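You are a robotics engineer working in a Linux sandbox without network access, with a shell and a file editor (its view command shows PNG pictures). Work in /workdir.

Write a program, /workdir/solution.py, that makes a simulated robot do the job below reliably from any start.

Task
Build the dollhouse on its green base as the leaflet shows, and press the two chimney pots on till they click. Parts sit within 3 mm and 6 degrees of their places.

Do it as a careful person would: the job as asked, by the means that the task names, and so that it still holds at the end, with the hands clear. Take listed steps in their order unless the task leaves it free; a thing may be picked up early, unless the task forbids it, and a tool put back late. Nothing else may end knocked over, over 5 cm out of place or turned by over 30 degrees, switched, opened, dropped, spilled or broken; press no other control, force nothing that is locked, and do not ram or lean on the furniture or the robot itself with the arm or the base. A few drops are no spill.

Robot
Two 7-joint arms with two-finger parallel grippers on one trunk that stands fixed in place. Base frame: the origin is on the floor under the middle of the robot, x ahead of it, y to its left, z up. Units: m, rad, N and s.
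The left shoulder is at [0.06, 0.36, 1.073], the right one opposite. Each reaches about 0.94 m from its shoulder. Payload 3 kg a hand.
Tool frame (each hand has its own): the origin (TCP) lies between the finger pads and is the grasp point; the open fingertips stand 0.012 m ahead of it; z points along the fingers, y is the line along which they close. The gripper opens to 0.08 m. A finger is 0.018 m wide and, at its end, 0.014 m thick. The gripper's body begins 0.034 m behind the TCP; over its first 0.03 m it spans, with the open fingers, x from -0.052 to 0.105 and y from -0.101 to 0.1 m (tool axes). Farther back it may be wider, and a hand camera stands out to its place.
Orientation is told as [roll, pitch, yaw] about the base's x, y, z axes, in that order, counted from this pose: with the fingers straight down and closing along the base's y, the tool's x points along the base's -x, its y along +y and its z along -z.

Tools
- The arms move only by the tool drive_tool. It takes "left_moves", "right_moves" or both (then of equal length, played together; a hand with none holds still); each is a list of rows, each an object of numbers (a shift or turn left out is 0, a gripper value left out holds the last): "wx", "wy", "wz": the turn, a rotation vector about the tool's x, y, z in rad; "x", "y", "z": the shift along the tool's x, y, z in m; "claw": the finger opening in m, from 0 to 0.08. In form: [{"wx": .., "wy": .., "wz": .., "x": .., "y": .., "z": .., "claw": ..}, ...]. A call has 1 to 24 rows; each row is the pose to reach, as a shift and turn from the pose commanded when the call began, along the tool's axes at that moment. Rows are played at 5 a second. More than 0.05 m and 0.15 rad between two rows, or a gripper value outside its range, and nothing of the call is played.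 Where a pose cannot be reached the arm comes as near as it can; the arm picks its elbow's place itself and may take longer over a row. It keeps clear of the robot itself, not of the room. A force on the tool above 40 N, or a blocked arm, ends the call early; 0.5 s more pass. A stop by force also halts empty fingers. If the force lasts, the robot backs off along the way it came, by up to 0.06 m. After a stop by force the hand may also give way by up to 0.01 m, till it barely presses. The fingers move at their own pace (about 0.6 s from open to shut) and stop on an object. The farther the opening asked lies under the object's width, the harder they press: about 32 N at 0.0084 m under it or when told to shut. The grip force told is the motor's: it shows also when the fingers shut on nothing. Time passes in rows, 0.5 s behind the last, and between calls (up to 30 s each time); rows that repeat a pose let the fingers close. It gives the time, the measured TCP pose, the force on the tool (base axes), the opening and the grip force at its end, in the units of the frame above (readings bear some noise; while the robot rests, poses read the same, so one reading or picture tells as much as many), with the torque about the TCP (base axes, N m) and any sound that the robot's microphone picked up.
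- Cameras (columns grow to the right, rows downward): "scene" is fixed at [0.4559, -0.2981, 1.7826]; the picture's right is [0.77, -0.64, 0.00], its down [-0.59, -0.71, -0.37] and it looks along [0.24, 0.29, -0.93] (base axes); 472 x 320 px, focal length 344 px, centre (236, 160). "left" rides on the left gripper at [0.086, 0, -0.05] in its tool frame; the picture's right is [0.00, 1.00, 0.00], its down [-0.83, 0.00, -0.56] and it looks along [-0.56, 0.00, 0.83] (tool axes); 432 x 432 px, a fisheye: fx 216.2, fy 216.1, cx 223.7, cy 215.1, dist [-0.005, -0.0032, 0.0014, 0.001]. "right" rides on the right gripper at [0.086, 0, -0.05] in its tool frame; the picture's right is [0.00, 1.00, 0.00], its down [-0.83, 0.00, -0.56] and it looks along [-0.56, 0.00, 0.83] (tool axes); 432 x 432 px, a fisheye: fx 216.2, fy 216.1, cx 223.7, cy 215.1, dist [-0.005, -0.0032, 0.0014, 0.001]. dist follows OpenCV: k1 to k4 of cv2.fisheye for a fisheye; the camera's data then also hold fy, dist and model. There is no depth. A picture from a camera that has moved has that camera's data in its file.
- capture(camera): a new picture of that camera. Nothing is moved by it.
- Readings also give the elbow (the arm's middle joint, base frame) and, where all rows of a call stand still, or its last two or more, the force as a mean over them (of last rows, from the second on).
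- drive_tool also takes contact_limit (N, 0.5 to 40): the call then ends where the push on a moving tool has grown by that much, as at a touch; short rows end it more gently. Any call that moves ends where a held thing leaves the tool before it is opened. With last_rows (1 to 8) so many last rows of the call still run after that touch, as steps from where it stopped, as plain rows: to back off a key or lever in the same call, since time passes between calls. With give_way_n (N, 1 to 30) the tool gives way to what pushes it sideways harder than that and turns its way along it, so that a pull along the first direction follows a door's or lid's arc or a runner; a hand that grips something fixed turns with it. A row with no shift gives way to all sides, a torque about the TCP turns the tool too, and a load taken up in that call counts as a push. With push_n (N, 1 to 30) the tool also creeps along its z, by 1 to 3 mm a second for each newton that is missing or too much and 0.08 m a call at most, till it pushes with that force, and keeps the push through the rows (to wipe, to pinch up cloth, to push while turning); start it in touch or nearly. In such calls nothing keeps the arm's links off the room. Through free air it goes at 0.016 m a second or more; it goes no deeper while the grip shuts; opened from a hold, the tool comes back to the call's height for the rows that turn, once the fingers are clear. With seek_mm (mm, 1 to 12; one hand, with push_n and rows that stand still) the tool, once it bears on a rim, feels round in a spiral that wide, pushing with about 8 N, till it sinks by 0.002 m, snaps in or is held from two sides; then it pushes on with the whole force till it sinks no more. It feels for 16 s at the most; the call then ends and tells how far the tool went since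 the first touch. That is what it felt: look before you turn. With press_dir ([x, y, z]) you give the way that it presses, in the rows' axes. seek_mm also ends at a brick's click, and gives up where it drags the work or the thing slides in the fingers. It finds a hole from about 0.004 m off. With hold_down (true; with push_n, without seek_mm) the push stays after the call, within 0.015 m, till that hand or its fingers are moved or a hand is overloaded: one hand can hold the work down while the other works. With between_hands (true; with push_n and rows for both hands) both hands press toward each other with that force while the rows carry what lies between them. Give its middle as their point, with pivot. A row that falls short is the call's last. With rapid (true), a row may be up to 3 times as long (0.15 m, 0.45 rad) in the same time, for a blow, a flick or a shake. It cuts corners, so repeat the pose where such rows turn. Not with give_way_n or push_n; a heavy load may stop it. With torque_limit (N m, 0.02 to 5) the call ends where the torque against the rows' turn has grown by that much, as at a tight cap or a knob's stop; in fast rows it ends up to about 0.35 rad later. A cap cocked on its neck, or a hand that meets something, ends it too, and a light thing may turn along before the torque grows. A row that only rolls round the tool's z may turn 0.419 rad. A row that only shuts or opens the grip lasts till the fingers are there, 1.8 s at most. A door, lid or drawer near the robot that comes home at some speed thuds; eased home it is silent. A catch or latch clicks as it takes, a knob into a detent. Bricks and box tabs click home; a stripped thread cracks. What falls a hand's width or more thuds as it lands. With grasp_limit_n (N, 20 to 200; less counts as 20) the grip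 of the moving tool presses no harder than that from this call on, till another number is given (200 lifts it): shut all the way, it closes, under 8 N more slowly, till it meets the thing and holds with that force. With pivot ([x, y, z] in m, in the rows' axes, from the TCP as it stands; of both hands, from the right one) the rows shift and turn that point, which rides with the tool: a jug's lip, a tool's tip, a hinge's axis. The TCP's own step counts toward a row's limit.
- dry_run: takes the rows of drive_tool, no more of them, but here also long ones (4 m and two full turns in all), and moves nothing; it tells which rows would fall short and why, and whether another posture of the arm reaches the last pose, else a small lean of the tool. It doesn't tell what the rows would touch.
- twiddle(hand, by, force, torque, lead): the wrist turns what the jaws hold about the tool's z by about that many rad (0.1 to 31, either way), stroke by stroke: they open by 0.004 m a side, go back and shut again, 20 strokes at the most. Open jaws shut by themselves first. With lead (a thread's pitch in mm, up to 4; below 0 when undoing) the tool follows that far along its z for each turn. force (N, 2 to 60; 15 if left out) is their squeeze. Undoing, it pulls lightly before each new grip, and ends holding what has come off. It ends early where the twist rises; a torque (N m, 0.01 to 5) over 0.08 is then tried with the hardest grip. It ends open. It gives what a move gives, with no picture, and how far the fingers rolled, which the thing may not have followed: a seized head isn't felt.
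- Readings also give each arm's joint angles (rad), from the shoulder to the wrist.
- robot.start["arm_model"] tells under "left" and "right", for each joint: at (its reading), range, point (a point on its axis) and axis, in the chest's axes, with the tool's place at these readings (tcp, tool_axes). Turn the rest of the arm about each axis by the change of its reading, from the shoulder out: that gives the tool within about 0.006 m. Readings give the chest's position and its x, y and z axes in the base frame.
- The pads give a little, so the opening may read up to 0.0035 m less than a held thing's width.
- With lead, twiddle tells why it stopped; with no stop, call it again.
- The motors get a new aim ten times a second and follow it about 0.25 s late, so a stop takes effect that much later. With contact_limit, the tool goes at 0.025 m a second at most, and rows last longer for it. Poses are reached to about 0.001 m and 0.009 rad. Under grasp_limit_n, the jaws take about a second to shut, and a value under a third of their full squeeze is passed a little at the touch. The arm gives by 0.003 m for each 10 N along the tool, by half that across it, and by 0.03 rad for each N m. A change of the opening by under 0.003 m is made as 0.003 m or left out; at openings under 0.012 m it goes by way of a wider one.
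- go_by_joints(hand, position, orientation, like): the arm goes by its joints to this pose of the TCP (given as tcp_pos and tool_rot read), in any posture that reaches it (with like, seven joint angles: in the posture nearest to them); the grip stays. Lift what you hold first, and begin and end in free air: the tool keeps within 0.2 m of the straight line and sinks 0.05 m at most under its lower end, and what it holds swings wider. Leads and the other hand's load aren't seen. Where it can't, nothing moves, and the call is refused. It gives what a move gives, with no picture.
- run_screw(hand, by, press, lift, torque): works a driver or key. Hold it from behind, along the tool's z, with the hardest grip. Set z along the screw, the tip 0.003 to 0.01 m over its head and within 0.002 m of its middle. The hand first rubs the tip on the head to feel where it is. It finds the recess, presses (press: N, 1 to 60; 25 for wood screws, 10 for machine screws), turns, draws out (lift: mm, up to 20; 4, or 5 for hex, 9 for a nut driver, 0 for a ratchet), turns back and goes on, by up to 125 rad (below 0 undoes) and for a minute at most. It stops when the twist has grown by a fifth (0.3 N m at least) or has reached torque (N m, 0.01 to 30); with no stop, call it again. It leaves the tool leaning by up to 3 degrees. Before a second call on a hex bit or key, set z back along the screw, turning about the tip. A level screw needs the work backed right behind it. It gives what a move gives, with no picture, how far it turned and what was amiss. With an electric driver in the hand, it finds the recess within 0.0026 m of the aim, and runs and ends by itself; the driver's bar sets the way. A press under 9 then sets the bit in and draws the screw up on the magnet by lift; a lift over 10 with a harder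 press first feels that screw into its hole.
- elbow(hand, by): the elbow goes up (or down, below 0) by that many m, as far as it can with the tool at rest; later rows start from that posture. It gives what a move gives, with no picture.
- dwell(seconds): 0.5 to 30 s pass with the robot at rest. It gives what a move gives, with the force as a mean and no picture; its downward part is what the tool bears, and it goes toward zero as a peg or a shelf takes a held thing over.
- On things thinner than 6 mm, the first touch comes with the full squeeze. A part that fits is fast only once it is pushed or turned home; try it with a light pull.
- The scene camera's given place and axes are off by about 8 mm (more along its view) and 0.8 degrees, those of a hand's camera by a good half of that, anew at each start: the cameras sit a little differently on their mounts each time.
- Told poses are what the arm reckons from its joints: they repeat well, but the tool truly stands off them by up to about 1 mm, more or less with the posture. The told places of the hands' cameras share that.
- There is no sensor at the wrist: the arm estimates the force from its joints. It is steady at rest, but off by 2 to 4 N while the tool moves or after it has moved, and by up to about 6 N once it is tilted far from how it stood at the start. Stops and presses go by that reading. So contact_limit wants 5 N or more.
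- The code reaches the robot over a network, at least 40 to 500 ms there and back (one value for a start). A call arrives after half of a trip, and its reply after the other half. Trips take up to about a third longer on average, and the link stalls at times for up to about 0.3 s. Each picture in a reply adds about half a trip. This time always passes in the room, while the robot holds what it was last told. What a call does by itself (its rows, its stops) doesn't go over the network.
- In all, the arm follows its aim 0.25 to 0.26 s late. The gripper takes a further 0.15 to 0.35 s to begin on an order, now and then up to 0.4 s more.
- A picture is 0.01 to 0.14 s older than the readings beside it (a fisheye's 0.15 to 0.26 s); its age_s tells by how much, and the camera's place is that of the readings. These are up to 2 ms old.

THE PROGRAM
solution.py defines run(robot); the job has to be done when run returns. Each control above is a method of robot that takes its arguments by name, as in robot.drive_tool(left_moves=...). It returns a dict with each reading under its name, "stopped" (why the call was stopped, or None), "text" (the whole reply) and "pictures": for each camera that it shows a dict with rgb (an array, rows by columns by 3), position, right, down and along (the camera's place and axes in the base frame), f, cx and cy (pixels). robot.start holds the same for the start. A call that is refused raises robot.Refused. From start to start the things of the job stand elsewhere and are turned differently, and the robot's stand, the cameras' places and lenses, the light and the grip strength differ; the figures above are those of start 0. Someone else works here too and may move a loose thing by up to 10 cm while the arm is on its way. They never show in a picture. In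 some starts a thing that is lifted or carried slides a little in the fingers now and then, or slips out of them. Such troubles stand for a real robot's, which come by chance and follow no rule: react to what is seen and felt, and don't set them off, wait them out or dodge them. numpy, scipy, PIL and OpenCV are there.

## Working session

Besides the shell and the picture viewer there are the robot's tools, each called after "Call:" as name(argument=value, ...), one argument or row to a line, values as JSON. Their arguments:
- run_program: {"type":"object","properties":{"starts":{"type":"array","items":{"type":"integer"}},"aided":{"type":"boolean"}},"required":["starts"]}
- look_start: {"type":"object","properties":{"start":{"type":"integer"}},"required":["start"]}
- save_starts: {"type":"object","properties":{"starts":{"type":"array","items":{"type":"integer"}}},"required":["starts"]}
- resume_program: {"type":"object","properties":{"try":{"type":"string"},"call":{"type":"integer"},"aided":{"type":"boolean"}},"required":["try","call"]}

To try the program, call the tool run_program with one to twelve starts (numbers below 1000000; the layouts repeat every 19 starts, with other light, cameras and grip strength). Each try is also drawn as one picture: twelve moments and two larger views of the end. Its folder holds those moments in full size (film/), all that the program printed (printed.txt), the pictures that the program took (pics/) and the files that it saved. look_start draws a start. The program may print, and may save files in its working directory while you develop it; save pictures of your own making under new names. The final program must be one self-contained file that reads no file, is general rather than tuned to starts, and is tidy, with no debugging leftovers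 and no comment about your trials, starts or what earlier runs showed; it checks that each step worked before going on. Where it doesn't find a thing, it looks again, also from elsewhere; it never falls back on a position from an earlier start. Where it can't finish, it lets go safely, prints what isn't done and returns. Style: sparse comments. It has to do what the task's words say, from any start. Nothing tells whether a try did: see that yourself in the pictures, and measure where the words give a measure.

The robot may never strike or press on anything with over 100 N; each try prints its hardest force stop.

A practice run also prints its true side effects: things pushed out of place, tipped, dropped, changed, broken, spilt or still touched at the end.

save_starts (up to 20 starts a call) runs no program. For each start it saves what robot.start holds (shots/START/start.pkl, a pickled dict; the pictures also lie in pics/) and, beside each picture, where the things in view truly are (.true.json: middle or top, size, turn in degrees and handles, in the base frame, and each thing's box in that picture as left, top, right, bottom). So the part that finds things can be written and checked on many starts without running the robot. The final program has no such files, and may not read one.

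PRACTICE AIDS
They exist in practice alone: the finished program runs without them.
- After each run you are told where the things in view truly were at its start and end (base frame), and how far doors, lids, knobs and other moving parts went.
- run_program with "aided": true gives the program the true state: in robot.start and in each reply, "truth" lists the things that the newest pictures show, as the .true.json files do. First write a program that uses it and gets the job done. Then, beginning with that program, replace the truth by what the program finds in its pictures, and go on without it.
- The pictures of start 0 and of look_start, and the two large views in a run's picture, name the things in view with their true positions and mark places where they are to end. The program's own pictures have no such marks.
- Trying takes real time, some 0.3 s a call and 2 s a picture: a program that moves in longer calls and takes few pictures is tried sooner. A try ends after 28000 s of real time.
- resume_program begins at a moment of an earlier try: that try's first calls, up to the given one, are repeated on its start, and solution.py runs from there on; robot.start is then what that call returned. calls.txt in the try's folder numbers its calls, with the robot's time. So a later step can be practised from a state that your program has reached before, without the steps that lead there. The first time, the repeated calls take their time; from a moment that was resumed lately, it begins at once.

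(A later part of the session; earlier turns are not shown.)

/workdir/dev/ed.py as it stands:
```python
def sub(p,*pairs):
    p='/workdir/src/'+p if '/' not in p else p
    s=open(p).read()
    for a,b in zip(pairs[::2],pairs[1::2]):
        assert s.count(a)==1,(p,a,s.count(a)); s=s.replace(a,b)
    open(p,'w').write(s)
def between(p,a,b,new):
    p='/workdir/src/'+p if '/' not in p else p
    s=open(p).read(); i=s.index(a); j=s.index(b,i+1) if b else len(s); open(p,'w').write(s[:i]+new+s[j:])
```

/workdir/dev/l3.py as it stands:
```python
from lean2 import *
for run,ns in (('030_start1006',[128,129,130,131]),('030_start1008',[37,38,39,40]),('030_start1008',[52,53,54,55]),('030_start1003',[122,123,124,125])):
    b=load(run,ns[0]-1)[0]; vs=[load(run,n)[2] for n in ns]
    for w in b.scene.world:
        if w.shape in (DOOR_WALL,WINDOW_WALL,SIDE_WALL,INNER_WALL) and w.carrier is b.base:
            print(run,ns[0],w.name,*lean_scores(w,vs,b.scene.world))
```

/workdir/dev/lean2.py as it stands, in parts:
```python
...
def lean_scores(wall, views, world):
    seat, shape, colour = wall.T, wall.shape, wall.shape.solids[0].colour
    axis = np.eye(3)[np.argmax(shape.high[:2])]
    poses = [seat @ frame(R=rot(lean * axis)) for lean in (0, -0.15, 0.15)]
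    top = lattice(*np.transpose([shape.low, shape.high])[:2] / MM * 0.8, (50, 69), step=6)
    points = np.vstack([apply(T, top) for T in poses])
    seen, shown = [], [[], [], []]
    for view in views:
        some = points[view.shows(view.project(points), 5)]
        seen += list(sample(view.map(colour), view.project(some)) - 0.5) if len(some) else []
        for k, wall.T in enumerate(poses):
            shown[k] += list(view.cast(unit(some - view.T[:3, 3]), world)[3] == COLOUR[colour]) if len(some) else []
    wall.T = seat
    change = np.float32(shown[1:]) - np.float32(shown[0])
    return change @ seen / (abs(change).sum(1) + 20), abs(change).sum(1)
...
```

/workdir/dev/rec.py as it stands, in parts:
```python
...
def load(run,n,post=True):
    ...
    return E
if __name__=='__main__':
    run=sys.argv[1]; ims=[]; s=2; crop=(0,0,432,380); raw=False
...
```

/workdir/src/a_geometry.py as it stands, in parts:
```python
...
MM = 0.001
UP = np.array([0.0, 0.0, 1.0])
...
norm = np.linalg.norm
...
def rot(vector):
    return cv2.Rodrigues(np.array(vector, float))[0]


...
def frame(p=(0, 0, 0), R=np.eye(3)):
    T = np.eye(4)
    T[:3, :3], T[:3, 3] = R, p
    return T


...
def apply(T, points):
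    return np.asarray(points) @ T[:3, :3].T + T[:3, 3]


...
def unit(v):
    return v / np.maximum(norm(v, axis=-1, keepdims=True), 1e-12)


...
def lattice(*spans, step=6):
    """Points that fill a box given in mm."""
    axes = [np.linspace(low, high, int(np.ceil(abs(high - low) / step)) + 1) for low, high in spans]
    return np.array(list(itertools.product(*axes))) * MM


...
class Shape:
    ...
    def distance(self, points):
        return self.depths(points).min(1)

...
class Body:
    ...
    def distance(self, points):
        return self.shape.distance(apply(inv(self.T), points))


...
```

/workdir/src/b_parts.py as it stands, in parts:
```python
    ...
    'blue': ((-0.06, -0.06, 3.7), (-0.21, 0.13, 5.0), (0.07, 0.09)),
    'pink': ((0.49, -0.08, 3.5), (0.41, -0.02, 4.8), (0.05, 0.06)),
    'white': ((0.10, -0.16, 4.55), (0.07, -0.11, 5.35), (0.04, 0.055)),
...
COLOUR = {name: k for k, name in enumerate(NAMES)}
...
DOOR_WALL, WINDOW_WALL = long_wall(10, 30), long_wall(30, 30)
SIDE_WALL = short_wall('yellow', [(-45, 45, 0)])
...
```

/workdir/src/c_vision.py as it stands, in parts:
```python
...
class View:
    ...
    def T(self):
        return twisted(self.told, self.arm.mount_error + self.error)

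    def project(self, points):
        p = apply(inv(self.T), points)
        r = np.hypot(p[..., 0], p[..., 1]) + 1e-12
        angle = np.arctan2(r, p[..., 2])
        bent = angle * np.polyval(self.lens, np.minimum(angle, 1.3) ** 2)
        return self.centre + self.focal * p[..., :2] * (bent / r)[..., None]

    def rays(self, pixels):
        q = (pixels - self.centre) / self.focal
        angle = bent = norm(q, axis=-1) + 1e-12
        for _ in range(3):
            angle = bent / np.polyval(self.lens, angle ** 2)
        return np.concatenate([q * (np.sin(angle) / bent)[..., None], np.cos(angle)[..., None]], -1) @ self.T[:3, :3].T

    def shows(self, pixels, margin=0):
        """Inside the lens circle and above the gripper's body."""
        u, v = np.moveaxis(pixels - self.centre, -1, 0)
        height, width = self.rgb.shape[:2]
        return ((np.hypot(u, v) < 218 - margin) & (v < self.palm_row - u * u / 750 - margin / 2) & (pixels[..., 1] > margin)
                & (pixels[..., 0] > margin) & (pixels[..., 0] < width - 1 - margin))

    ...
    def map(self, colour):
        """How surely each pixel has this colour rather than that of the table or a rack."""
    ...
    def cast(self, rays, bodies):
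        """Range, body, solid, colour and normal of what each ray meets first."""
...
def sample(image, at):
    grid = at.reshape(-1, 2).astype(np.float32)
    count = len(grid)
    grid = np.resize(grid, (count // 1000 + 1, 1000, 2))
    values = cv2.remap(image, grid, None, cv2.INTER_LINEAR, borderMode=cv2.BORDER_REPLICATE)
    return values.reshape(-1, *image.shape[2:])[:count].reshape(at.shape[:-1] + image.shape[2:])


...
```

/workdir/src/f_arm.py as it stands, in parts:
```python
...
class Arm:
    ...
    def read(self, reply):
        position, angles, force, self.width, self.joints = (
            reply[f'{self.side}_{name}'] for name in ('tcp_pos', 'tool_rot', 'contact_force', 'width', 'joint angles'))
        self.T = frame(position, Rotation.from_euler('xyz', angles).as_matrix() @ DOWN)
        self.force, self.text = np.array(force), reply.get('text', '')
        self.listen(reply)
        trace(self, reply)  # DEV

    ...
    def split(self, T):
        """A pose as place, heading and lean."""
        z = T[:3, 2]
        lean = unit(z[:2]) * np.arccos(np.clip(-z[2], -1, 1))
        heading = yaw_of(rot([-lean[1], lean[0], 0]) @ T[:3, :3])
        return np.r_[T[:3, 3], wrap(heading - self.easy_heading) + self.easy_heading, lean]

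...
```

View /workdir/v/a.png

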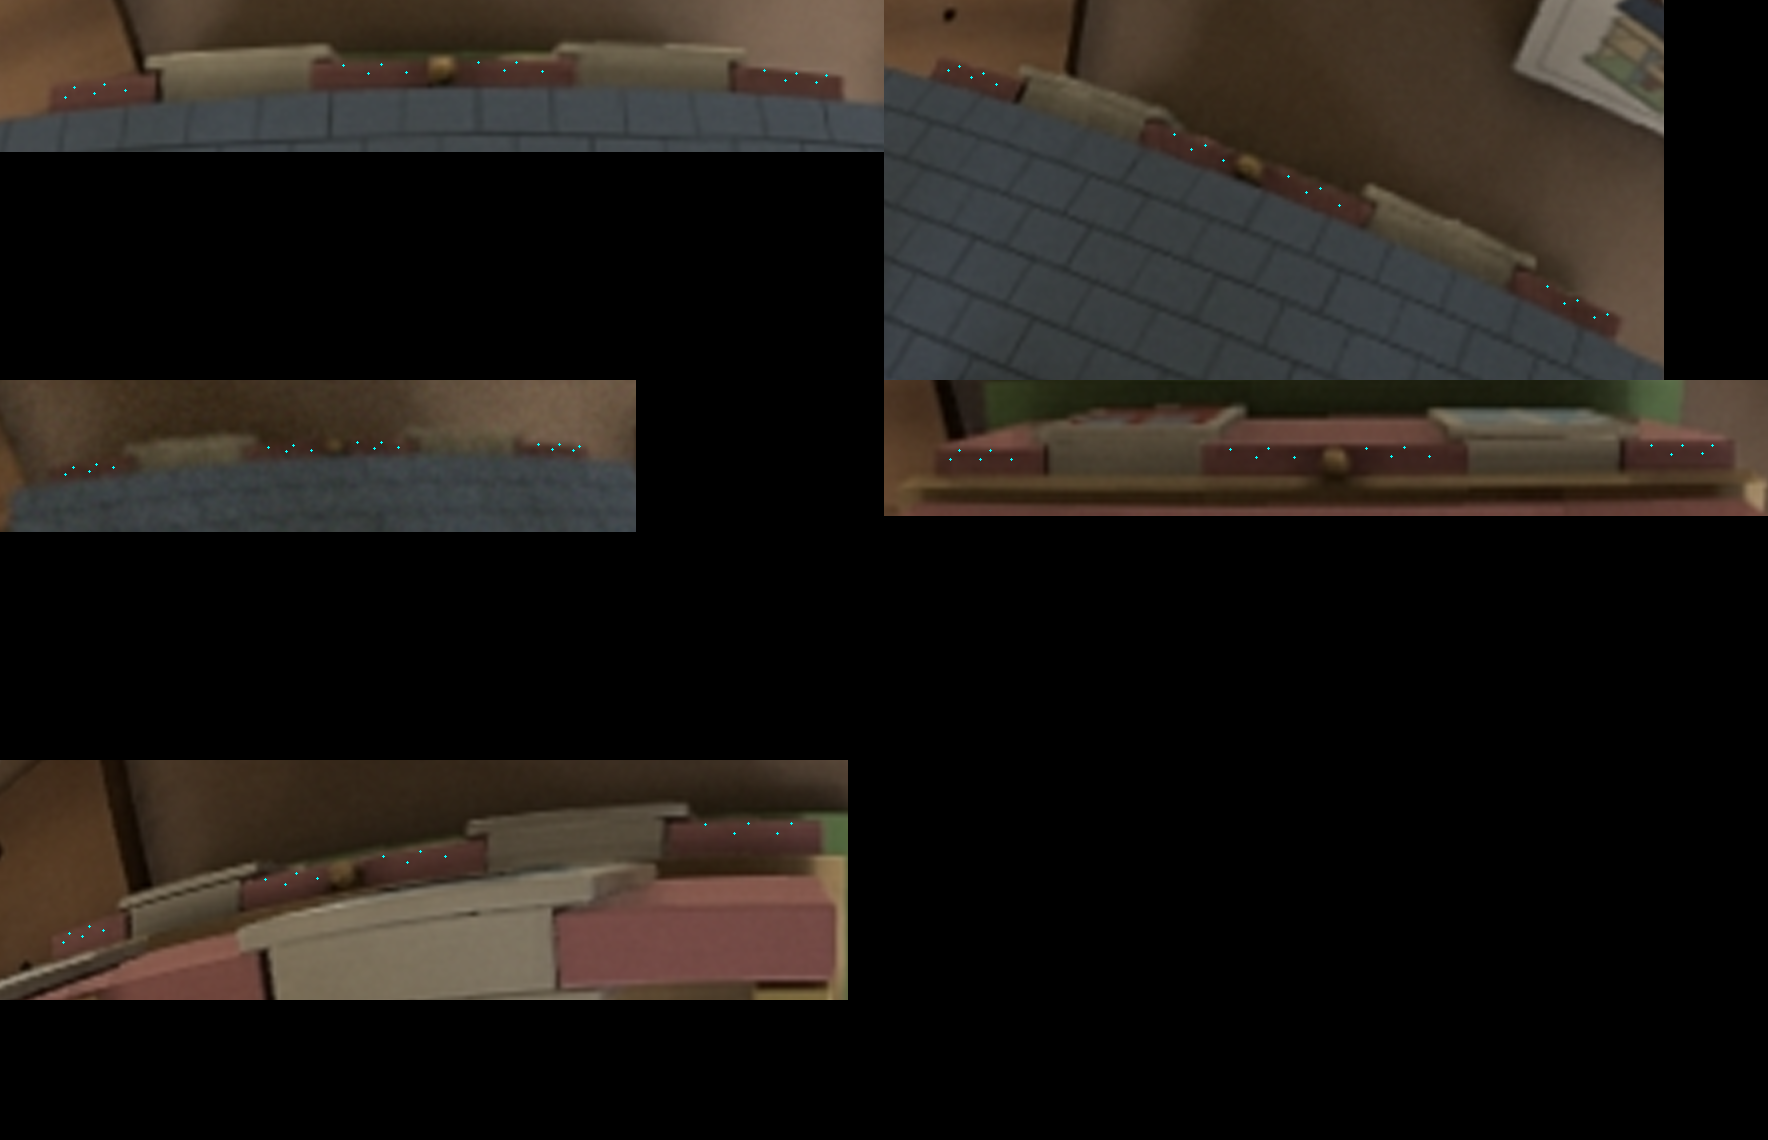

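```bash
cd /workdir/dev; python - <<'EOF'
s=open('lean2.py').read()
s=s.replace("view.project(some)) - 0.5)","view.project(some)) ** 0.3 - 0.5)").replace("+ 20)","+ 40)")
open('lean2.py','w').write(s)
EOF
python l3.py; (python lean2.py 030_start100 > l1.txt &  (python lean2.py 030_start101; python lean2.py 024_start50) > l2.txt; wait); grep -h "1006.*window_wall" l1.txt | tail -3;  cat l1.txt l2.txt | awk '($5>0.03)||($6>0.03&&$3!~/door|window/)||($6>0.03&&$8>40)'; cat l1.txt l2.txt | awk '$7>80{h[sprintf("%.2f",int($5*20)/20)]++} END{for(k in h) print k,h[k]}' | sort -n
```

```text
030_start1006 128 door wall [-0.05  0.  ] [14.  0.]
030_start1006 128 window wall [-0.07  0.  ] [195.   0.]
030_start1006 128 side wall [0. 0.] [0. 0.]
030_start1006 128 side wall [-0.05 -0.02] [11.  2.]
030_start1006 128 side wall [0. 0.] [0. 0.]
030_start1006 128 side wall [-0.01 -0.02] [6. 4.]
030_start1006 128 inner wall [0. 0.] [0. 0.]
030_start1006 128 inner wall [0. 0.] [0. 0.]
030_start1008 37 door wall [ 0.26 -0.19] [ 724. 1289.]
030_start1008 52 door wall [ 0.32 -0.27] [ 712. 1232.]
030_start1008 52 side wall [-0.37  0.01] [861. 470.]
030_start1003 122 door wall [-0.2  0. ] [45.  0.]
030_start1003 122 window wall [-0.3  0. ] [218.   0.]
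030_start1003 122 side wall [-0.03 -0.16] [ 3. 97.]
030_start1003 122 side wall [0. 0.] [0. 0.]
030_start1003 122 side wall [-0.04 -0.01] [ 4. 34.]
030_start1003 122 side wall [0. 0.] [0. 0.]
030_start1003 122 inner wall [0. 0.] [0. 0.]
030_start1003 122 inner wall [0. 0.] [0. 0.]
030_start1006 122 window_wall z97 0.04 0.00 170 0 0.15
030_start1006 127 window_wall z97 -0.01 0.00 113 0 0.15
030_start1006 136 window_wall z97 -0.00 0.00 166 0 0.15
030_start1000 89 side_wall z97 0.08 -0.07 215 280 0.20
030_start1000 94 side_wall z18 0.07 0.00 61 0 0.19
030_start1000 107 side_wall z97 -0.09 0.19 11 96 0.21
030_start1001 67 side_wall z18 -0.17 0.08 25 47 0.09
030_start1001 95 side_wall z18 0.12 0.00 61 0 0.12
030_start1001 107 side_wall z18 -0.02 0.08 2 75 0.13
030_start1002 112 side_wall z18 0.00 0.07 0 72 0.12
030_start1002 129 side_wall z97 0.00 0.14 0 110 0.14
030_start1003 84 side_wall z18 0.00 0.06 0 60 0.14
030_start1003 89 side_wall z18 0.07 0.00 84 0 0.18
030_start1003 102 side_wall z97 -0.03 0.09 3 79 0.18
030_start1004 101 side_wall z18 0.05 0.00 72 0 0.17
030_start1005 91 side_wall z18 0.04 0.00 18 0 0.18
030_start1006 89 side_wall z18 0.00 0.09 0 60 0.16
030_start1006 115 side_wall z97 -0.03 0.10 4 81 0.22
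030_start1006 122 window_wall z97 0.04 0.00 170 0 0.15
030_start1007 60 side_wall z18 -0.04 0.12 4 80 0.11
030_start1007 89 side_wall z18 0.07 0.00 61 0 0.18
030_start1007 101 side_wall z97 -0.03 0.12 4 80 0.17
030_start1008 51 door_wall z18 0.21 -0.21 384 302 0.05
030_start1008 61 door_wall z18 0.21 -0.18 318 241 0.05
030_start1008 66 door_wall z18 0.23 -0.15 374 227 0.06
030_start1008 91 door_wall z18 0.05 -0.03 65 8 0.06
030_start1008 96 door_wall z18 0.07 -0.03 62 10 0.06
030_start1009 85 side_wall z18 0.00 0.14 0 36 0.15
030_start1009 100 side_wall z97 0.00 0.04 0 11 0.22
030_start1010 64 side_wall z18 -0.04 0.14 4 78 0.12
030_start1010 92 side_wall z18 0.07 0.00 72 0 0.20
030_start1010 105 side_wall z97 -0.03 0.14 4 77 0.22
030_start1011 97 side_wall z18 0.05 0.00 61 0 0.21
030_start1011 97 side_wall z97 -0.18 0.04 31 11 0.23
030_start1011 108 side_wall z97 -0.00 0.12 2 81 0.23
/024_start500 94 side_wall z18 0.04 0.00 61 0 0.18
/024_start500 94 side_wall z97 -0.23 0.08 52 22 0.20
/024_start500 108 side_wall z97 0.00 0.09 0 98 0.17
/024_start501 100 side_wall z97 -0.23 0.06 48 17 0.20
/024_start501 112 side_wall z97 -0.09 0.14 9 91 0.20
/024_start502 95 side_wall z18 0.00 0.06 0 59 0.15
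/024_start502 100 side_wall z18 0.04 0.00 72 0 0.20
/024_start502 112 side_wall z18 0.01 0.07 3 76 0.14
/024_start504 95 side_wall z18 0.12 0.00 61 0 0.23
/024_start504 106 side_wall z97 -0.03 0.14 3 79 0.19
/024_start505 92 side_wall z18 0.05 0.00 61 0 0.18
/024_start505 106 side_wall z97 -0.01 0.13 2 80 0.22
/024_start506 127 side_wall z18 0.00 0.08 0 71 0.17
/024_start506 133 side_wall z18 0.07 0.00 72 0 0.21
/024_start506 143 side_wall z97 0.00 0.18 0 105 0.22
/024_start507 85 side_wall z18 0.00 0.05 0 60 0.16
/024_start507 105 side_wall z97 0.00 0.13 4 79 0.23
/024_start508 91 side_wall z18 0.00 0.07 0 60 0.17
/024_start508 106 side_wall z97 0.00 0.16 0 109 0.24
/024_start509 95 side_wall z18 0.13 0.00 26 0 0.20
/024_start509 105 side_wall z97 -0.01 0.16 1 88 0.21
-0.35 92
-0.30 288
-0.25 66
-0.20 8
-0.15 58
-0.10 18
-0.05 23
-0.00 9
0.00 5
0.05 2
0.20 3
```

```bash
cd /workdir/dev; cat > l5.py <<'EOF'
from rec import *
import collections
R=collections.defaultdict(list)
for d in sorted(glob.glob('/workdir/runs/030_*')+glob.glob('/workdir/runs/024_*')):
    if '1008' in d or '1006' in d: continue
    ns=[int(l.split()[2][1:]) for l in open(d+'/log.txt') if ' check ' in l]
    for n in ns[1::2]+[3,4,5]:
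        try: b,arm,v=load(d,n)
        except Exception: continue
        if n<14: b,_,_=load(d,14); v.arm=getattr(b,arm.side)
        px=np.random.uniform((20,20),(412,300),(4000,2)); px=px[v.shows(px,5)]
        cs=[v.cast(v.rays(px+o),b.scene.world) for o in ((0,0),(2,0),(-2,0),(0,2),(0,-2))]
        same=np.all([(c[3]==cs[0][3])&((c[4]*cs[0][4]).sum(1)>0.9) for c in cs],axis=0)
        t=sample(v.tones,px)-v.arm.tint
        for name in ('pink','yellow','blue'):
            m=sample(v.map(name),px)
            for up in (0,1):
                k=same&(cs[0][3]==COLOUR[name])&((cs[0][4][:,2]>0.8)==up)
                R[name,up].append(np.c_[t[k],m[k]][:30])
for k,v in R.items():
    v=np.vstack(v); print(k,len(v))
    for lo,hi in ((0,3.7),(3.7,4),(4,4.3),(4.3,4.6),(4.6,9)):
        w=v[(v[:,2]>lo)&(v[:,2]<hi)]
        if len(w)>10: print('  ',lo,len(w),'rg',np.percentile(w[:,0],[10,50,90]),'bg',np.percentile(w[:,1],[10,50,90]),'map',np.percentile(w[:,3],[10,50]))
EOF
python l5.py
```

```text
('pink', 0) 5543
   0 428 rg [0.46 0.5  0.53] bg [-0.21 -0.12 -0.07] map [0.58 0.92]
   3.7 1376 rg [0.44 0.48 0.52] bg [-0.23 -0.16 -0.05] map [0.47 0.8 ]
   4 2659 rg [0.42 0.46 0.48] bg [-0.22 -0.18 -0.05] map [0.38 0.73]
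   4.3 1075 rg [0.39 0.45 0.47] bg [-0.2  -0.16 -0.04] map [0.46 0.75]
('pink', 1) 4216
   3.7 42 rg [0.44 0.46 0.47] bg [-0.24 -0.16 -0.11] map [0.41 0.83]
   4 1795 rg [0.43 0.45 0.48] bg [-0.19 -0.14 -0.11] map [0.66 0.86]
   4.3 1251 rg [0.38 0.43 0.46] bg [-0.13 -0.08 -0.04] map [0.85 0.92]
   4.6 1128 rg [0.31 0.35 0.39] bg [-0.06 -0.04 -0.03] map [0.73 0.9 ]
('yellow', 0) 3435
   0 65 rg [0.16 0.23 0.29] bg [-0.84 -0.72 -0.6 ] map [0.02 0.18]
   3.7 263 rg [0.14 0.2  0.33] bg [-0.85 -0.6  -0.4 ] map [0.02 0.55]
   4 683 rg [0.13 0.18 0.3 ] bg [-0.71 -0.48 -0.37] map [0.09 0.82]
   4.3 1448 rg [0.12 0.17 0.25] bg [-0.61 -0.46 -0.37] map [0.37 0.87]
   4.6 976 rg [0.12 0.15 0.18] bg [-0.51 -0.43 -0.37] map [0.85 0.93]
('yellow', 1) 2291
   4.3 628 rg [0.17 0.18 0.21] bg [-0.63 -0.59 -0.53] map [0.61 0.81]
   4.6 1658 rg [0.11 0.14 0.18] bg [-0.56 -0.43 -0.32] map [0.83 0.93]
('blue', 0) 2192
   0 486 rg [-0.12 -0.02  0.07] bg [-0.12 -0.01  0.08] map [0.14 0.81]
   3.7 384 rg [-0.15 -0.09 -0.01] bg [-0.08 -0.    0.07] map [0.85 0.93]
   4 818 rg [-0.19 -0.15 -0.03] bg [-0.02  0.05  0.11] map [0.86 0.92]
   4.3 490 rg [-0.21 -0.18 -0.09] bg [0.05 0.11 0.12] map [0.9  0.93]
   4.6 14 rg [-0.21 -0.2  -0.19] bg [0.11 0.12 0.12] map [0.94 0.94]
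('blue', 1) 818
   4 241 rg [-0.19 -0.18 -0.16] bg [0.   0.03 0.05] map [0.92 0.93]
   4.3 156 rg [-0.19 -0.17 -0.13] bg [0.04 0.06 0.07] map [0.93 0.95]
   4.6 416 rg [-0.19 -0.13 -0.08] bg [0.05 0.08 0.1 ] map [0.79 0.93]
```

```bash
cd /workdir/dev; cp -r ../src bak6; python - <<'EOF'
from ed import *
sub('b_parts.py',"'pink': ((0.49, -0.08, 3.5), (0.41, -0.02, 4.8), (0.05, 0.06)),","'pink': ((0.50, -0.16, 3.5), (0.38, -0.05, 4.8), (0.05, 0.07)),")
s=open('lean2.py').read()
s=s.replace(" ** 0.3 - 0.5)"," - 0.5)").replace("(50, 69), step=6","(60, 69.5), step=5")
open('lean2.py','w').write(s)
EOF
python l3.py | grep -v "\[0. 0.\] \[0. 0.\]"; (python lean2.py 030_start100 > l1.txt &  (python lean2.py 030_start101; python lean2.py 024_start50) > l2.txt; wait); grep -h "1006.*window_wall" l1.txt | tail -3;  cat l1.txt l2.txt | awk '($5>0.03)||($6>0.03&&$3!~/door|window/)||($6>0.03&&$8>40)'; cat l1.txt l2.txt | awk '$7>80{h[sprintf("%.2f",int($5*20)/20)]++} END{for(k in h) print k,h[k]}' | sort -n
```

```text
030_start1006 128 door wall [-0.22  0.  ] [33.  0.]
030_start1006 128 window wall [-0.28  0.  ] [172.   0.]
030_start1006 128 side wall [-0.08 -0.01] [13.  2.]
030_start1006 128 side wall [-0.    0.01] [6. 3.]
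030_start1008 37 door wall [ 0.24 -0.17] [611. 917.]
030_start1008 52 door wall [ 0.31 -0.27] [628. 865.]
030_start1008 52 side wall [-0.34 -0.2 ] [706. 489.]
030_start1003 122 door wall [-0.28  0.  ] [51.  0.]
030_start1003 122 window wall [-0.41  0.  ] [179.   0.]
030_start1003 122 side wall [-0.02 -0.32] [ 3. 82.]
030_start1003 122 side wall [-0.02 -0.17] [ 4. 35.]
030_start1006 122 window_wall z97 -0.05 0.00 122 0 0.09
030_start1006 127 window_wall z97 -0.11 0.00 91 0 0.09
030_start1006 136 window_wall z97 -0.06 0.00 110 0 0.09
030_start1000 107 side_wall z97 0.00 0.04 0 90 0.18
030_start1008 51 door_wall z18 0.11 -0.25 258 202 0.06
030_start1008 61 door_wall z18 0.17 -0.21 211 165 0.07
030_start1008 66 door_wall z18 0.21 -0.21 255 176 0.06
030_start1008 91 door_wall z18 0.05 -0.02 42 7 0.08
030_start1011 97 side_wall z97 -0.14 0.05 40 12 0.18
/024_start500 94 side_wall z97 -0.17 0.09 70 23 0.20
/024_start501 100 side_wall z97 -0.18 0.08 63 18 0.17
/024_start504 95 side_wall z97 -0.14 0.04 25 10 0.20
/024_start507 64 inner_wall z18 0.05 -0.03 17 3 0.13
/024_start507 79 inner_wall z18 0.04 -0.03 10 3 0.17
/024_start507 91 side_wall z97 -0.14 0.05 28 11 0.16
/024_start509 67 inner_wall z18 0.09 -0.03 17 3 0.14
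/024_start509 95 side_wall z18 0.08 0.00 44 0 0.15
-0.35 210
-0.30 196
-0.25 123
-0.20 60
-0.15 3
-0.10 2
-0.05 2
0.00 1
0.10 1
0.15 1
0.20 1
```

```bash
cd /workdir/dev; python - <<'EOF'
s=open('lean2.py').read()
s=s.replace("    points = np.vstack([apply(T, top)","    top = top[shape.distance(top) < 0]\n    points = np.vstack([apply(T, top)").replace("/ MM * 0.8, (60, 69.5), step=5","/ MM * 0.7, (66, 69.9), step=2")
s=s.replace("top = lattice(*np.transpose([shape.low, shape.high])[:2] / MM * 0.7, (66, 69.9), step=2)","top = lattice(*((2 - x, x - 2) for x in shape.high[:2] / MM), (69.9, 69.9), step=2)")
open('lean2.py','w').write(s)
EOF
grep -n "top =" lean2.py; python l3.py | grep -v "\[0. 0.\] \[0. 0.\]"; (python lean2.py 030_start100 > l1.txt &  (python lean2.py 030_start101; python lean2.py 024_start50) > l2.txt; wait); grep -h "1006.*window_wall" l1.txt | tail -3;  cat l1.txt l2.txt | awk '($5>0.03)||($6>0.03&&$3!~/door|window/)||($6>0.03&&$8>40)' | head -50; cat l1.txt l2.txt | awk '$7>60{h[sprintf("%.2f",int($5*20)/20)]++} END{for(k in h) print k,h[k]}' | sort -n
```

```text
7:    top = lattice(*((2 - x, x - 2) for x in shape.high[:2] / MM), (69.9, 69.9), step=2)
8:    top = top[shape.distance(top) < 0]
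030_start1006 128 door wall [-0.08  0.  ] [8. 0.]
030_start1006 128 window wall [-0.24  0.  ] [218.   0.]
030_start1006 128 side wall [-0.04 -0.02] [14.  2.]
030_start1006 128 side wall [-0.04  0.01] [12.  3.]
030_start1008 37 door wall [ 0.3 -0.2] [ 895. 1037.]
030_start1008 52 door wall [ 0.37 -0.25] [904. 979.]
030_start1008 52 side wall [-0.4  -0.33] [640. 596.]
030_start1003 122 door wall [-0.3  0. ] [63.  0.]
030_start1003 122 window wall [-0.42  0.  ] [218.   0.]
030_start1003 122 side wall [-0.01 -0.29] [ 2. 91.]
030_start1003 122 side wall [-0.02 -0.14] [ 3. 24.]
030_start1006 122 window_wall z97 0.01 0.00 168 0 0.09
030_start1006 127 window_wall z97 -0.01 0.00 110 0 0.10
030_start1006 136 window_wall z97 -0.03 0.00 166 0 0.06
030_start1000 94 side_wall z97 -0.15 0.06 41 33 0.10
030_start1000 107 side_wall z97 0.00 0.04 0 82 0.10
030_start1001 107 side_wall z18 -0.01 0.05 2 53 0.08
030_start1005 110 inner_wall z97 0.06 0.02 7 2 0.21
030_start1008 51 door_wall z18 0.33 -0.21 236 165 0.05
030_start1008 61 door_wall z18 0.33 -0.21 172 134 0.04
030_start1008 66 door_wall z18 0.35 -0.10 320 235 0.04
030_start1008 80 door_wall z18 0.09 -0.02 56 20 0.06
030_start1008 91 door_wall z18 0.10 -0.00 58 19 0.04
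030_start1008 96 door_wall z18 0.07 -0.02 63 20 0.05
030_start1008 102 door_wall z18 0.10 0.00 163 0 0.05
030_start1009 85 inner_wall z18 0.06 0.02 8 2 0.12
030_start1009 100 inner_wall z97 0.04 0.02 7 2 0.16
030_start1010 92 side_wall z97 -0.14 0.04 32 25 0.14
030_start1011 92 inner_wall z18 0.07 0.02 9 2 0.18
030_start1011 97 side_wall z97 -0.15 0.06 52 39 0.16
/024_start500 94 side_wall z97 -0.20 0.13 74 64 0.14
/024_start501 100 side_wall z97 -0.20 0.12 71 53 0.16
/024_start504 89 inner_wall z18 0.05 0.01 7 2 0.20
/024_start504 95 side_wall z97 -0.15 0.07 41 30 0.17
/024_start505 92 side_wall z97 -0.16 0.06 51 39 0.14
/024_start507 91 side_wall z97 -0.14 0.06 45 33 0.16
/024_start509 89 inner_wall z18 0.07 0.02 8 2 0.19
/024_start509 95 side_wall z18 0.07 0.00 41 0 0.16
-0.40 89
-0.35 267
-0.30 181
-0.25 83
-0.20 30
-0.15 8
-0.10 2
-0.00 2
0.00 1
0.05 1
0.10 1
0.30 2
0.35 1
```

```bash
cd /workdir/dev; cat > lean2.py <<'EOF'
from rec import *
def leans_out(wall, views, world):
    upright, shape, colour = wall.T, wall.shape, wall.shape.solids[0].colour
    out = np.trunc(wall.local[:3, 3] * (1, 1, 0) / 0.04).clip(-1, 1)
    axis = np.cross(UP, out @ wall.carrier.T[:3, :3].T @ upright[:3, :3])
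    top = np.linspace(-0.09, 0.09, 60)[:, None] * axis + np.cross(axis, UP) * 1.5 * MM + 0.0699 * UP
    leaning, seen = upright @ frame(R=rot(0.15 * axis)), []
    points = apply(leaning, top[shape.distance(top) < 0])
    for view in views:
        pixels, rays = view.project(points), unit(points - view.T[:3, 3])
        hidden = view.cast(rays, world)[3] != COLOUR[colour]
        clear = view.cast(rays, [b for b in world if b is not wall])[0] > norm(points - view.T[:3, 3], axis=1) + 2*MM
        seen += list(sample(view.map(colour), pixels)[view.shows(pixels, 5) & hidden & clear])
    return np.sum(seen)/(len(seen)+5), len(seen)
if __name__=='__main__':
  for d in sorted(glob.glob('/workdir/runs/'+sys.argv[1]+'*')):
    ns=[int(l.split()[2][1:]) for l in open(d+'/log.txt') if ' check ' in l]
    for n in ns:
        try: b,arm,v=load(d,n)
        except Exception as e: continue
        for w in b.scene.world:
            if w.shape in (DOOR_WALL,WINDOW_WALL,SIDE_WALL) and w.carrier is b.base:
                s,c=leans_out(w,[v],b.scene.world)
                print(d[-13:],n,w.name.replace(' ','_'),'z%.0f'%(w.local[2,3]*1e3),'%.2f %d'%(s,c),flush=True)
EOF
cat > l3.py <<'EOF'
from lean2 import *
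for run,ns in (('030_start1006',[128,129,130,131]),('030_start1008',[37,38,39,40]),('030_start1008',[52,53,54,55]),('030_start1003',[122,123,124,125])):
    b=load(run,ns[0]-1)[0]; vs=[load(run,n)[2] for n in ns]
    for w in b.scene.world:
        if w.shape in (DOOR_WALL,WINDOW_WALL,SIDE_WALL) and w.carrier is b.base:
            print(run,ns[0],w.name,*['%.2f/%d'%leans_out(w,x,b.scene.world) for x in [vs]+[[v] for v in vs]])
EOF
python l3.py; (python lean2.py 030_start100 > l1.txt &  (python lean2.py 030_start101; python lean2.py 024_start50) > l2.txt; wait);  cat l1.txt l2.txt | awk '($5>0.3)' | head -50; cat l1.txt l2.txt | awk '$6>10{h[$3" "sprintf("%.1f",int($5*10)/10)]++} END{for(k in h) print k,h[k]}' | sort
```

```text
030_start1006 128 door wall 0.00/2 0.00/0 0.00/2 0.00/0 0.00/0
030_start1006 128 window wall 0.27/72 0.32/36 0.17/36 0.00/0 0.00/0
030_start1006 128 side wall 0.00/0 0.00/0 0.00/0 0.00/0 0.00/0
030_start1006 128 side wall 0.16/4 0.00/0 0.17/3 0.02/1 0.00/0
030_start1006 128 side wall 0.00/0 0.00/0 0.00/0 0.00/0 0.00/0
030_start1006 128 side wall 0.04/3 0.00/0 0.04/3 0.00/0 0.00/0
030_start1008 37 door wall 0.73/144 0.72/36 0.62/36 0.63/36 0.69/36
030_start1008 52 door wall 0.84/144 0.77/36 0.74/36 0.76/36 0.76/36
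030_start1008 52 side wall 0.15/120 0.04/30 0.03/30 0.02/30 0.46/30
030_start1003 122 door wall 0.00/2 0.00/0 0.00/0 0.00/0 0.00/2
030_start1003 122 window wall 0.00/72 0.00/36 0.00/0 0.00/0 0.00/36
030_start1003 122 side wall 0.07/34 0.00/0 0.00/0 0.04/30 0.15/4
030_start1003 122 side wall 0.00/0 0.00/0 0.00/0 0.00/0 0.00/0
030_start1003 122 side wall 0.07/4 0.00/0 0.00/0 0.00/0 0.07/4
030_start1003 122 side wall 0.00/0 0.00/0 0.00/0 0.00/0 0.00/0
030_start1000 94 side_wall z97 0.42 5
030_start1000 107 side_wall z97 0.43 30
030_start1002 129 side_wall z97 0.47 30
030_start1003 45 side_wall z18 0.31 30
030_start1003 102 side_wall z97 0.39 30
030_start1004 48 side_wall z18 0.37 30
030_start1005 91 side_wall z97 0.39 6
030_start1006 47 side_wall z18 0.41 30
030_start1006 122 window_wall z97 0.65 36
030_start1006 127 window_wall z97 0.58 36
030_start1006 136 door_wall z18 0.36 36
030_start1006 136 window_wall z97 0.65 36
030_start1008 51 door_wall z18 0.66 28
030_start1008 61 door_wall z18 0.64 21
030_start1008 66 door_wall z18 0.74 36
030_start1008 80 door_wall z18 0.57 11
030_start1008 91 door_wall z18 0.58 11
030_start1008 96 door_wall z18 0.58 12
030_start1008 102 door_wall z18 0.70 36
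030_start1009 85 side_wall z18 0.47 30
030_start1010 92 side_wall z97 0.35 3
030_start1011 97 side_wall z97 0.43 6
030_start1011 108 side_wall z97 0.38 30
/024_start500 94 side_wall z97 0.55 10
/024_start501 100 side_wall z97 0.53 9
/024_start501 112 side_wall z97 0.38 30
/024_start502 43 side_wall z18 0.42 30
/024_start504 95 side_wall z97 0.37 4
/024_start505 41 side_wall z18 0.33 30
/024_start505 92 side_wall z97 0.42 6
/024_start505 106 side_wall z97 0.45 30
/024_start506 50 side_wall z18 0.44 30
/024_start506 143 side_wall z97 0.49 30
/024_start507 46 side_wall z18 0.39 30
/024_start507 91 side_wall z97 0.39 5
/024_start507 105 side_wall z97 0.42 30
/024_start508 55 side_wall z18 0.32 30
/024_start508 96 side_wall z97 0.34 3
/024_start508 106 side_wall z97 0.50 30
/024_start509 95 side_wall z18 0.59 30
/024_start509 105 side_wall z97 0.36 30
door_wall 0.0 221
door_wall 0.1 3
door_wall 0.3 1
door_wall 0.5 3
door_wall 0.6 2
door_wall 0.7 2
side_wall 0.0 167
side_wall 0.1 80
side_wall 0.2 27
side_wall 0.3 11
side_wall 0.4 9
side_wall 0.5 2
window_wall 0.0 137
window_wall 0.1 1
window_wall 0.2 1
window_wall 0.5 1
window_wall 0.6 2
```

```bash
cd /workdir/dev; python - <<'EOF'
s=open('lean2.py').read()
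s=s.replace("hidden = view.cast(rays, world)[3] != COLOUR[colour]","hidden = ~np.isin(view.cast(rays, world)[3], (COLOUR[colour], COLOUR['wood']))")
open('lean2.py','w').write(s)
EOF
python l3.py | grep -v "wall 0.00"; (python lean2.py 030_start100 > l1.txt &  (python lean2.py 030_start101; python lean2.py 024_start50) > l2.txt; wait);  cat l1.txt l2.txt | awk '($5>0.25)' | head -50; cat l1.txt l2.txt | awk '$6>10{h[$3" "sprintf("%.1f",int($5*10)/10)]++} END{for(k in h) print k,h[k]}' | sort; grep 1003 l1.txt | awk '{printf "%s:%s%s:%s ", $2,substr($3,1,1),substr($4,2),$6}'
```

```text
030_start1006 128 window wall 0.27/72 0.32/36 0.17/36 0.00/0 0.00/0
030_start1006 128 side wall 0.16/4 0.00/0 0.17/3 0.02/1 0.00/0
030_start1006 128 side wall 0.04/3 0.00/0 0.04/3 0.00/0 0.00/0
030_start1008 37 door wall 0.73/144 0.72/36 0.62/36 0.63/36 0.69/36
030_start1008 52 door wall 0.84/144 0.77/36 0.74/36 0.76/36 0.76/36
030_start1008 52 side wall 0.16/118 0.04/30 0.02/28 0.02/30 0.46/30
030_start1003 122 side wall 0.07/34 0.00/0 0.00/0 0.04/30 0.15/4
030_start1003 122 side wall 0.07/4 0.00/0 0.00/0 0.00/0 0.07/4
030_start1000 94 side_wall z97 0.42 5
030_start1002 129 side_wall z97 0.47 30
030_start1003 63 side_wall z18 0.30 30
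030_start1004 48 side_wall z18 0.35 24
030_start1005 91 side_wall z97 0.39 6
030_start1005 110 side_wall z97 0.26 30
030_start1006 47 side_wall z18 0.36 24
030_start1006 122 window_wall z97 0.65 36
030_start1006 127 window_wall z97 0.58 36
030_start1006 136 door_wall z18 0.36 36
030_start1006 136 window_wall z97 0.65 36
030_start1008 51 door_wall z18 0.66 28
030_start1008 61 door_wall z18 0.64 21
030_start1008 66 door_wall z18 0.74 36
030_start1008 80 door_wall z18 0.57 11
030_start1008 91 door_wall z18 0.58 11
030_start1008 96 door_wall z18 0.58 12
030_start1008 102 door_wall z18 0.70 36
030_start1009 48 side_wall z18 0.27 30
030_start1009 85 side_wall z18 0.47 30
030_start1009 95 side_wall z97 0.30 30
030_start1010 92 side_wall z97 0.35 3
030_start1011 97 side_wall z97 0.43 6
/024_start500 94 side_wall z97 0.55 10
/024_start501 51 side_wall z18 0.27 30
/024_start501 100 side_wall z97 0.53 9
/024_start502 43 side_wall z18 0.38 22
/024_start504 95 side_wall z97 0.37 4
/024_start505 92 side_wall z97 0.42 6
/024_start506 50 side_wall z18 0.42 24
/024_start507 46 side_wall z18 0.35 21
/024_start507 91 side_wall z97 0.39 5
/024_start508 55 side_wall z18 0.27 25
/024_start508 96 side_wall z97 0.34 3
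/024_start509 95 side_wall z18 0.59 30
door_wall 0.0 221
door_wall 0.1 3
door_wall 0.3 1
door_wall 0.5 3
door_wall 0.6 2
door_wall 0.7 2
side_wall 0.0 179
side_wall 0.1 74
side_wall 0.2 21
side_wall 0.3 6
side_wall 0.4 3
side_wall 0.5 1
window_wall 0.0 124
window_wall 0.2 1
window_wall 0.5 1
window_wall 0.6 2
29:d18:8 35:d18:9 40:d18:11 45:d18:31 45:s18:22 50:d18:15 50:s18:0 50:s18:30 55:d18:36 55:s18:22 55:s18:30 63:d18:0 63:s18:30 63:s18:0 68:d18:14 68:w97:8 68:s18:0 68:s18:0 73:d18:10 73:w97:6 73:s18:0 73:s18:16 79:d18:11 79:w97:11 79:s18:18 79:s18:0 84:d18:36 84:w97:1 84:s18:30 84:s18:0 84:s97:30 89:d18:36 89:w97:15 89:s18:0 89:s18:30 89:s97:0 89:s97:30 94:d18:36 94:w97:15 94:s18:0 94:s18:0 94:s97:30 94:s97:30 102:d18:0 102:w97:0 102:s18:30 102:s18:0 102:s97:8 102:s97:0 110:d18:36 110:w97:12 110:s18:0 110:s18:0 110:s97:0 110:s97:0 116:d18:36 116:w97:36 116:s18:0 116:s18:0 116:s97:0 116:s97:0 121:d18:36 121:w97:36 121:s18:0 121:s18:0 121:s97:0 121:s97:0 
```

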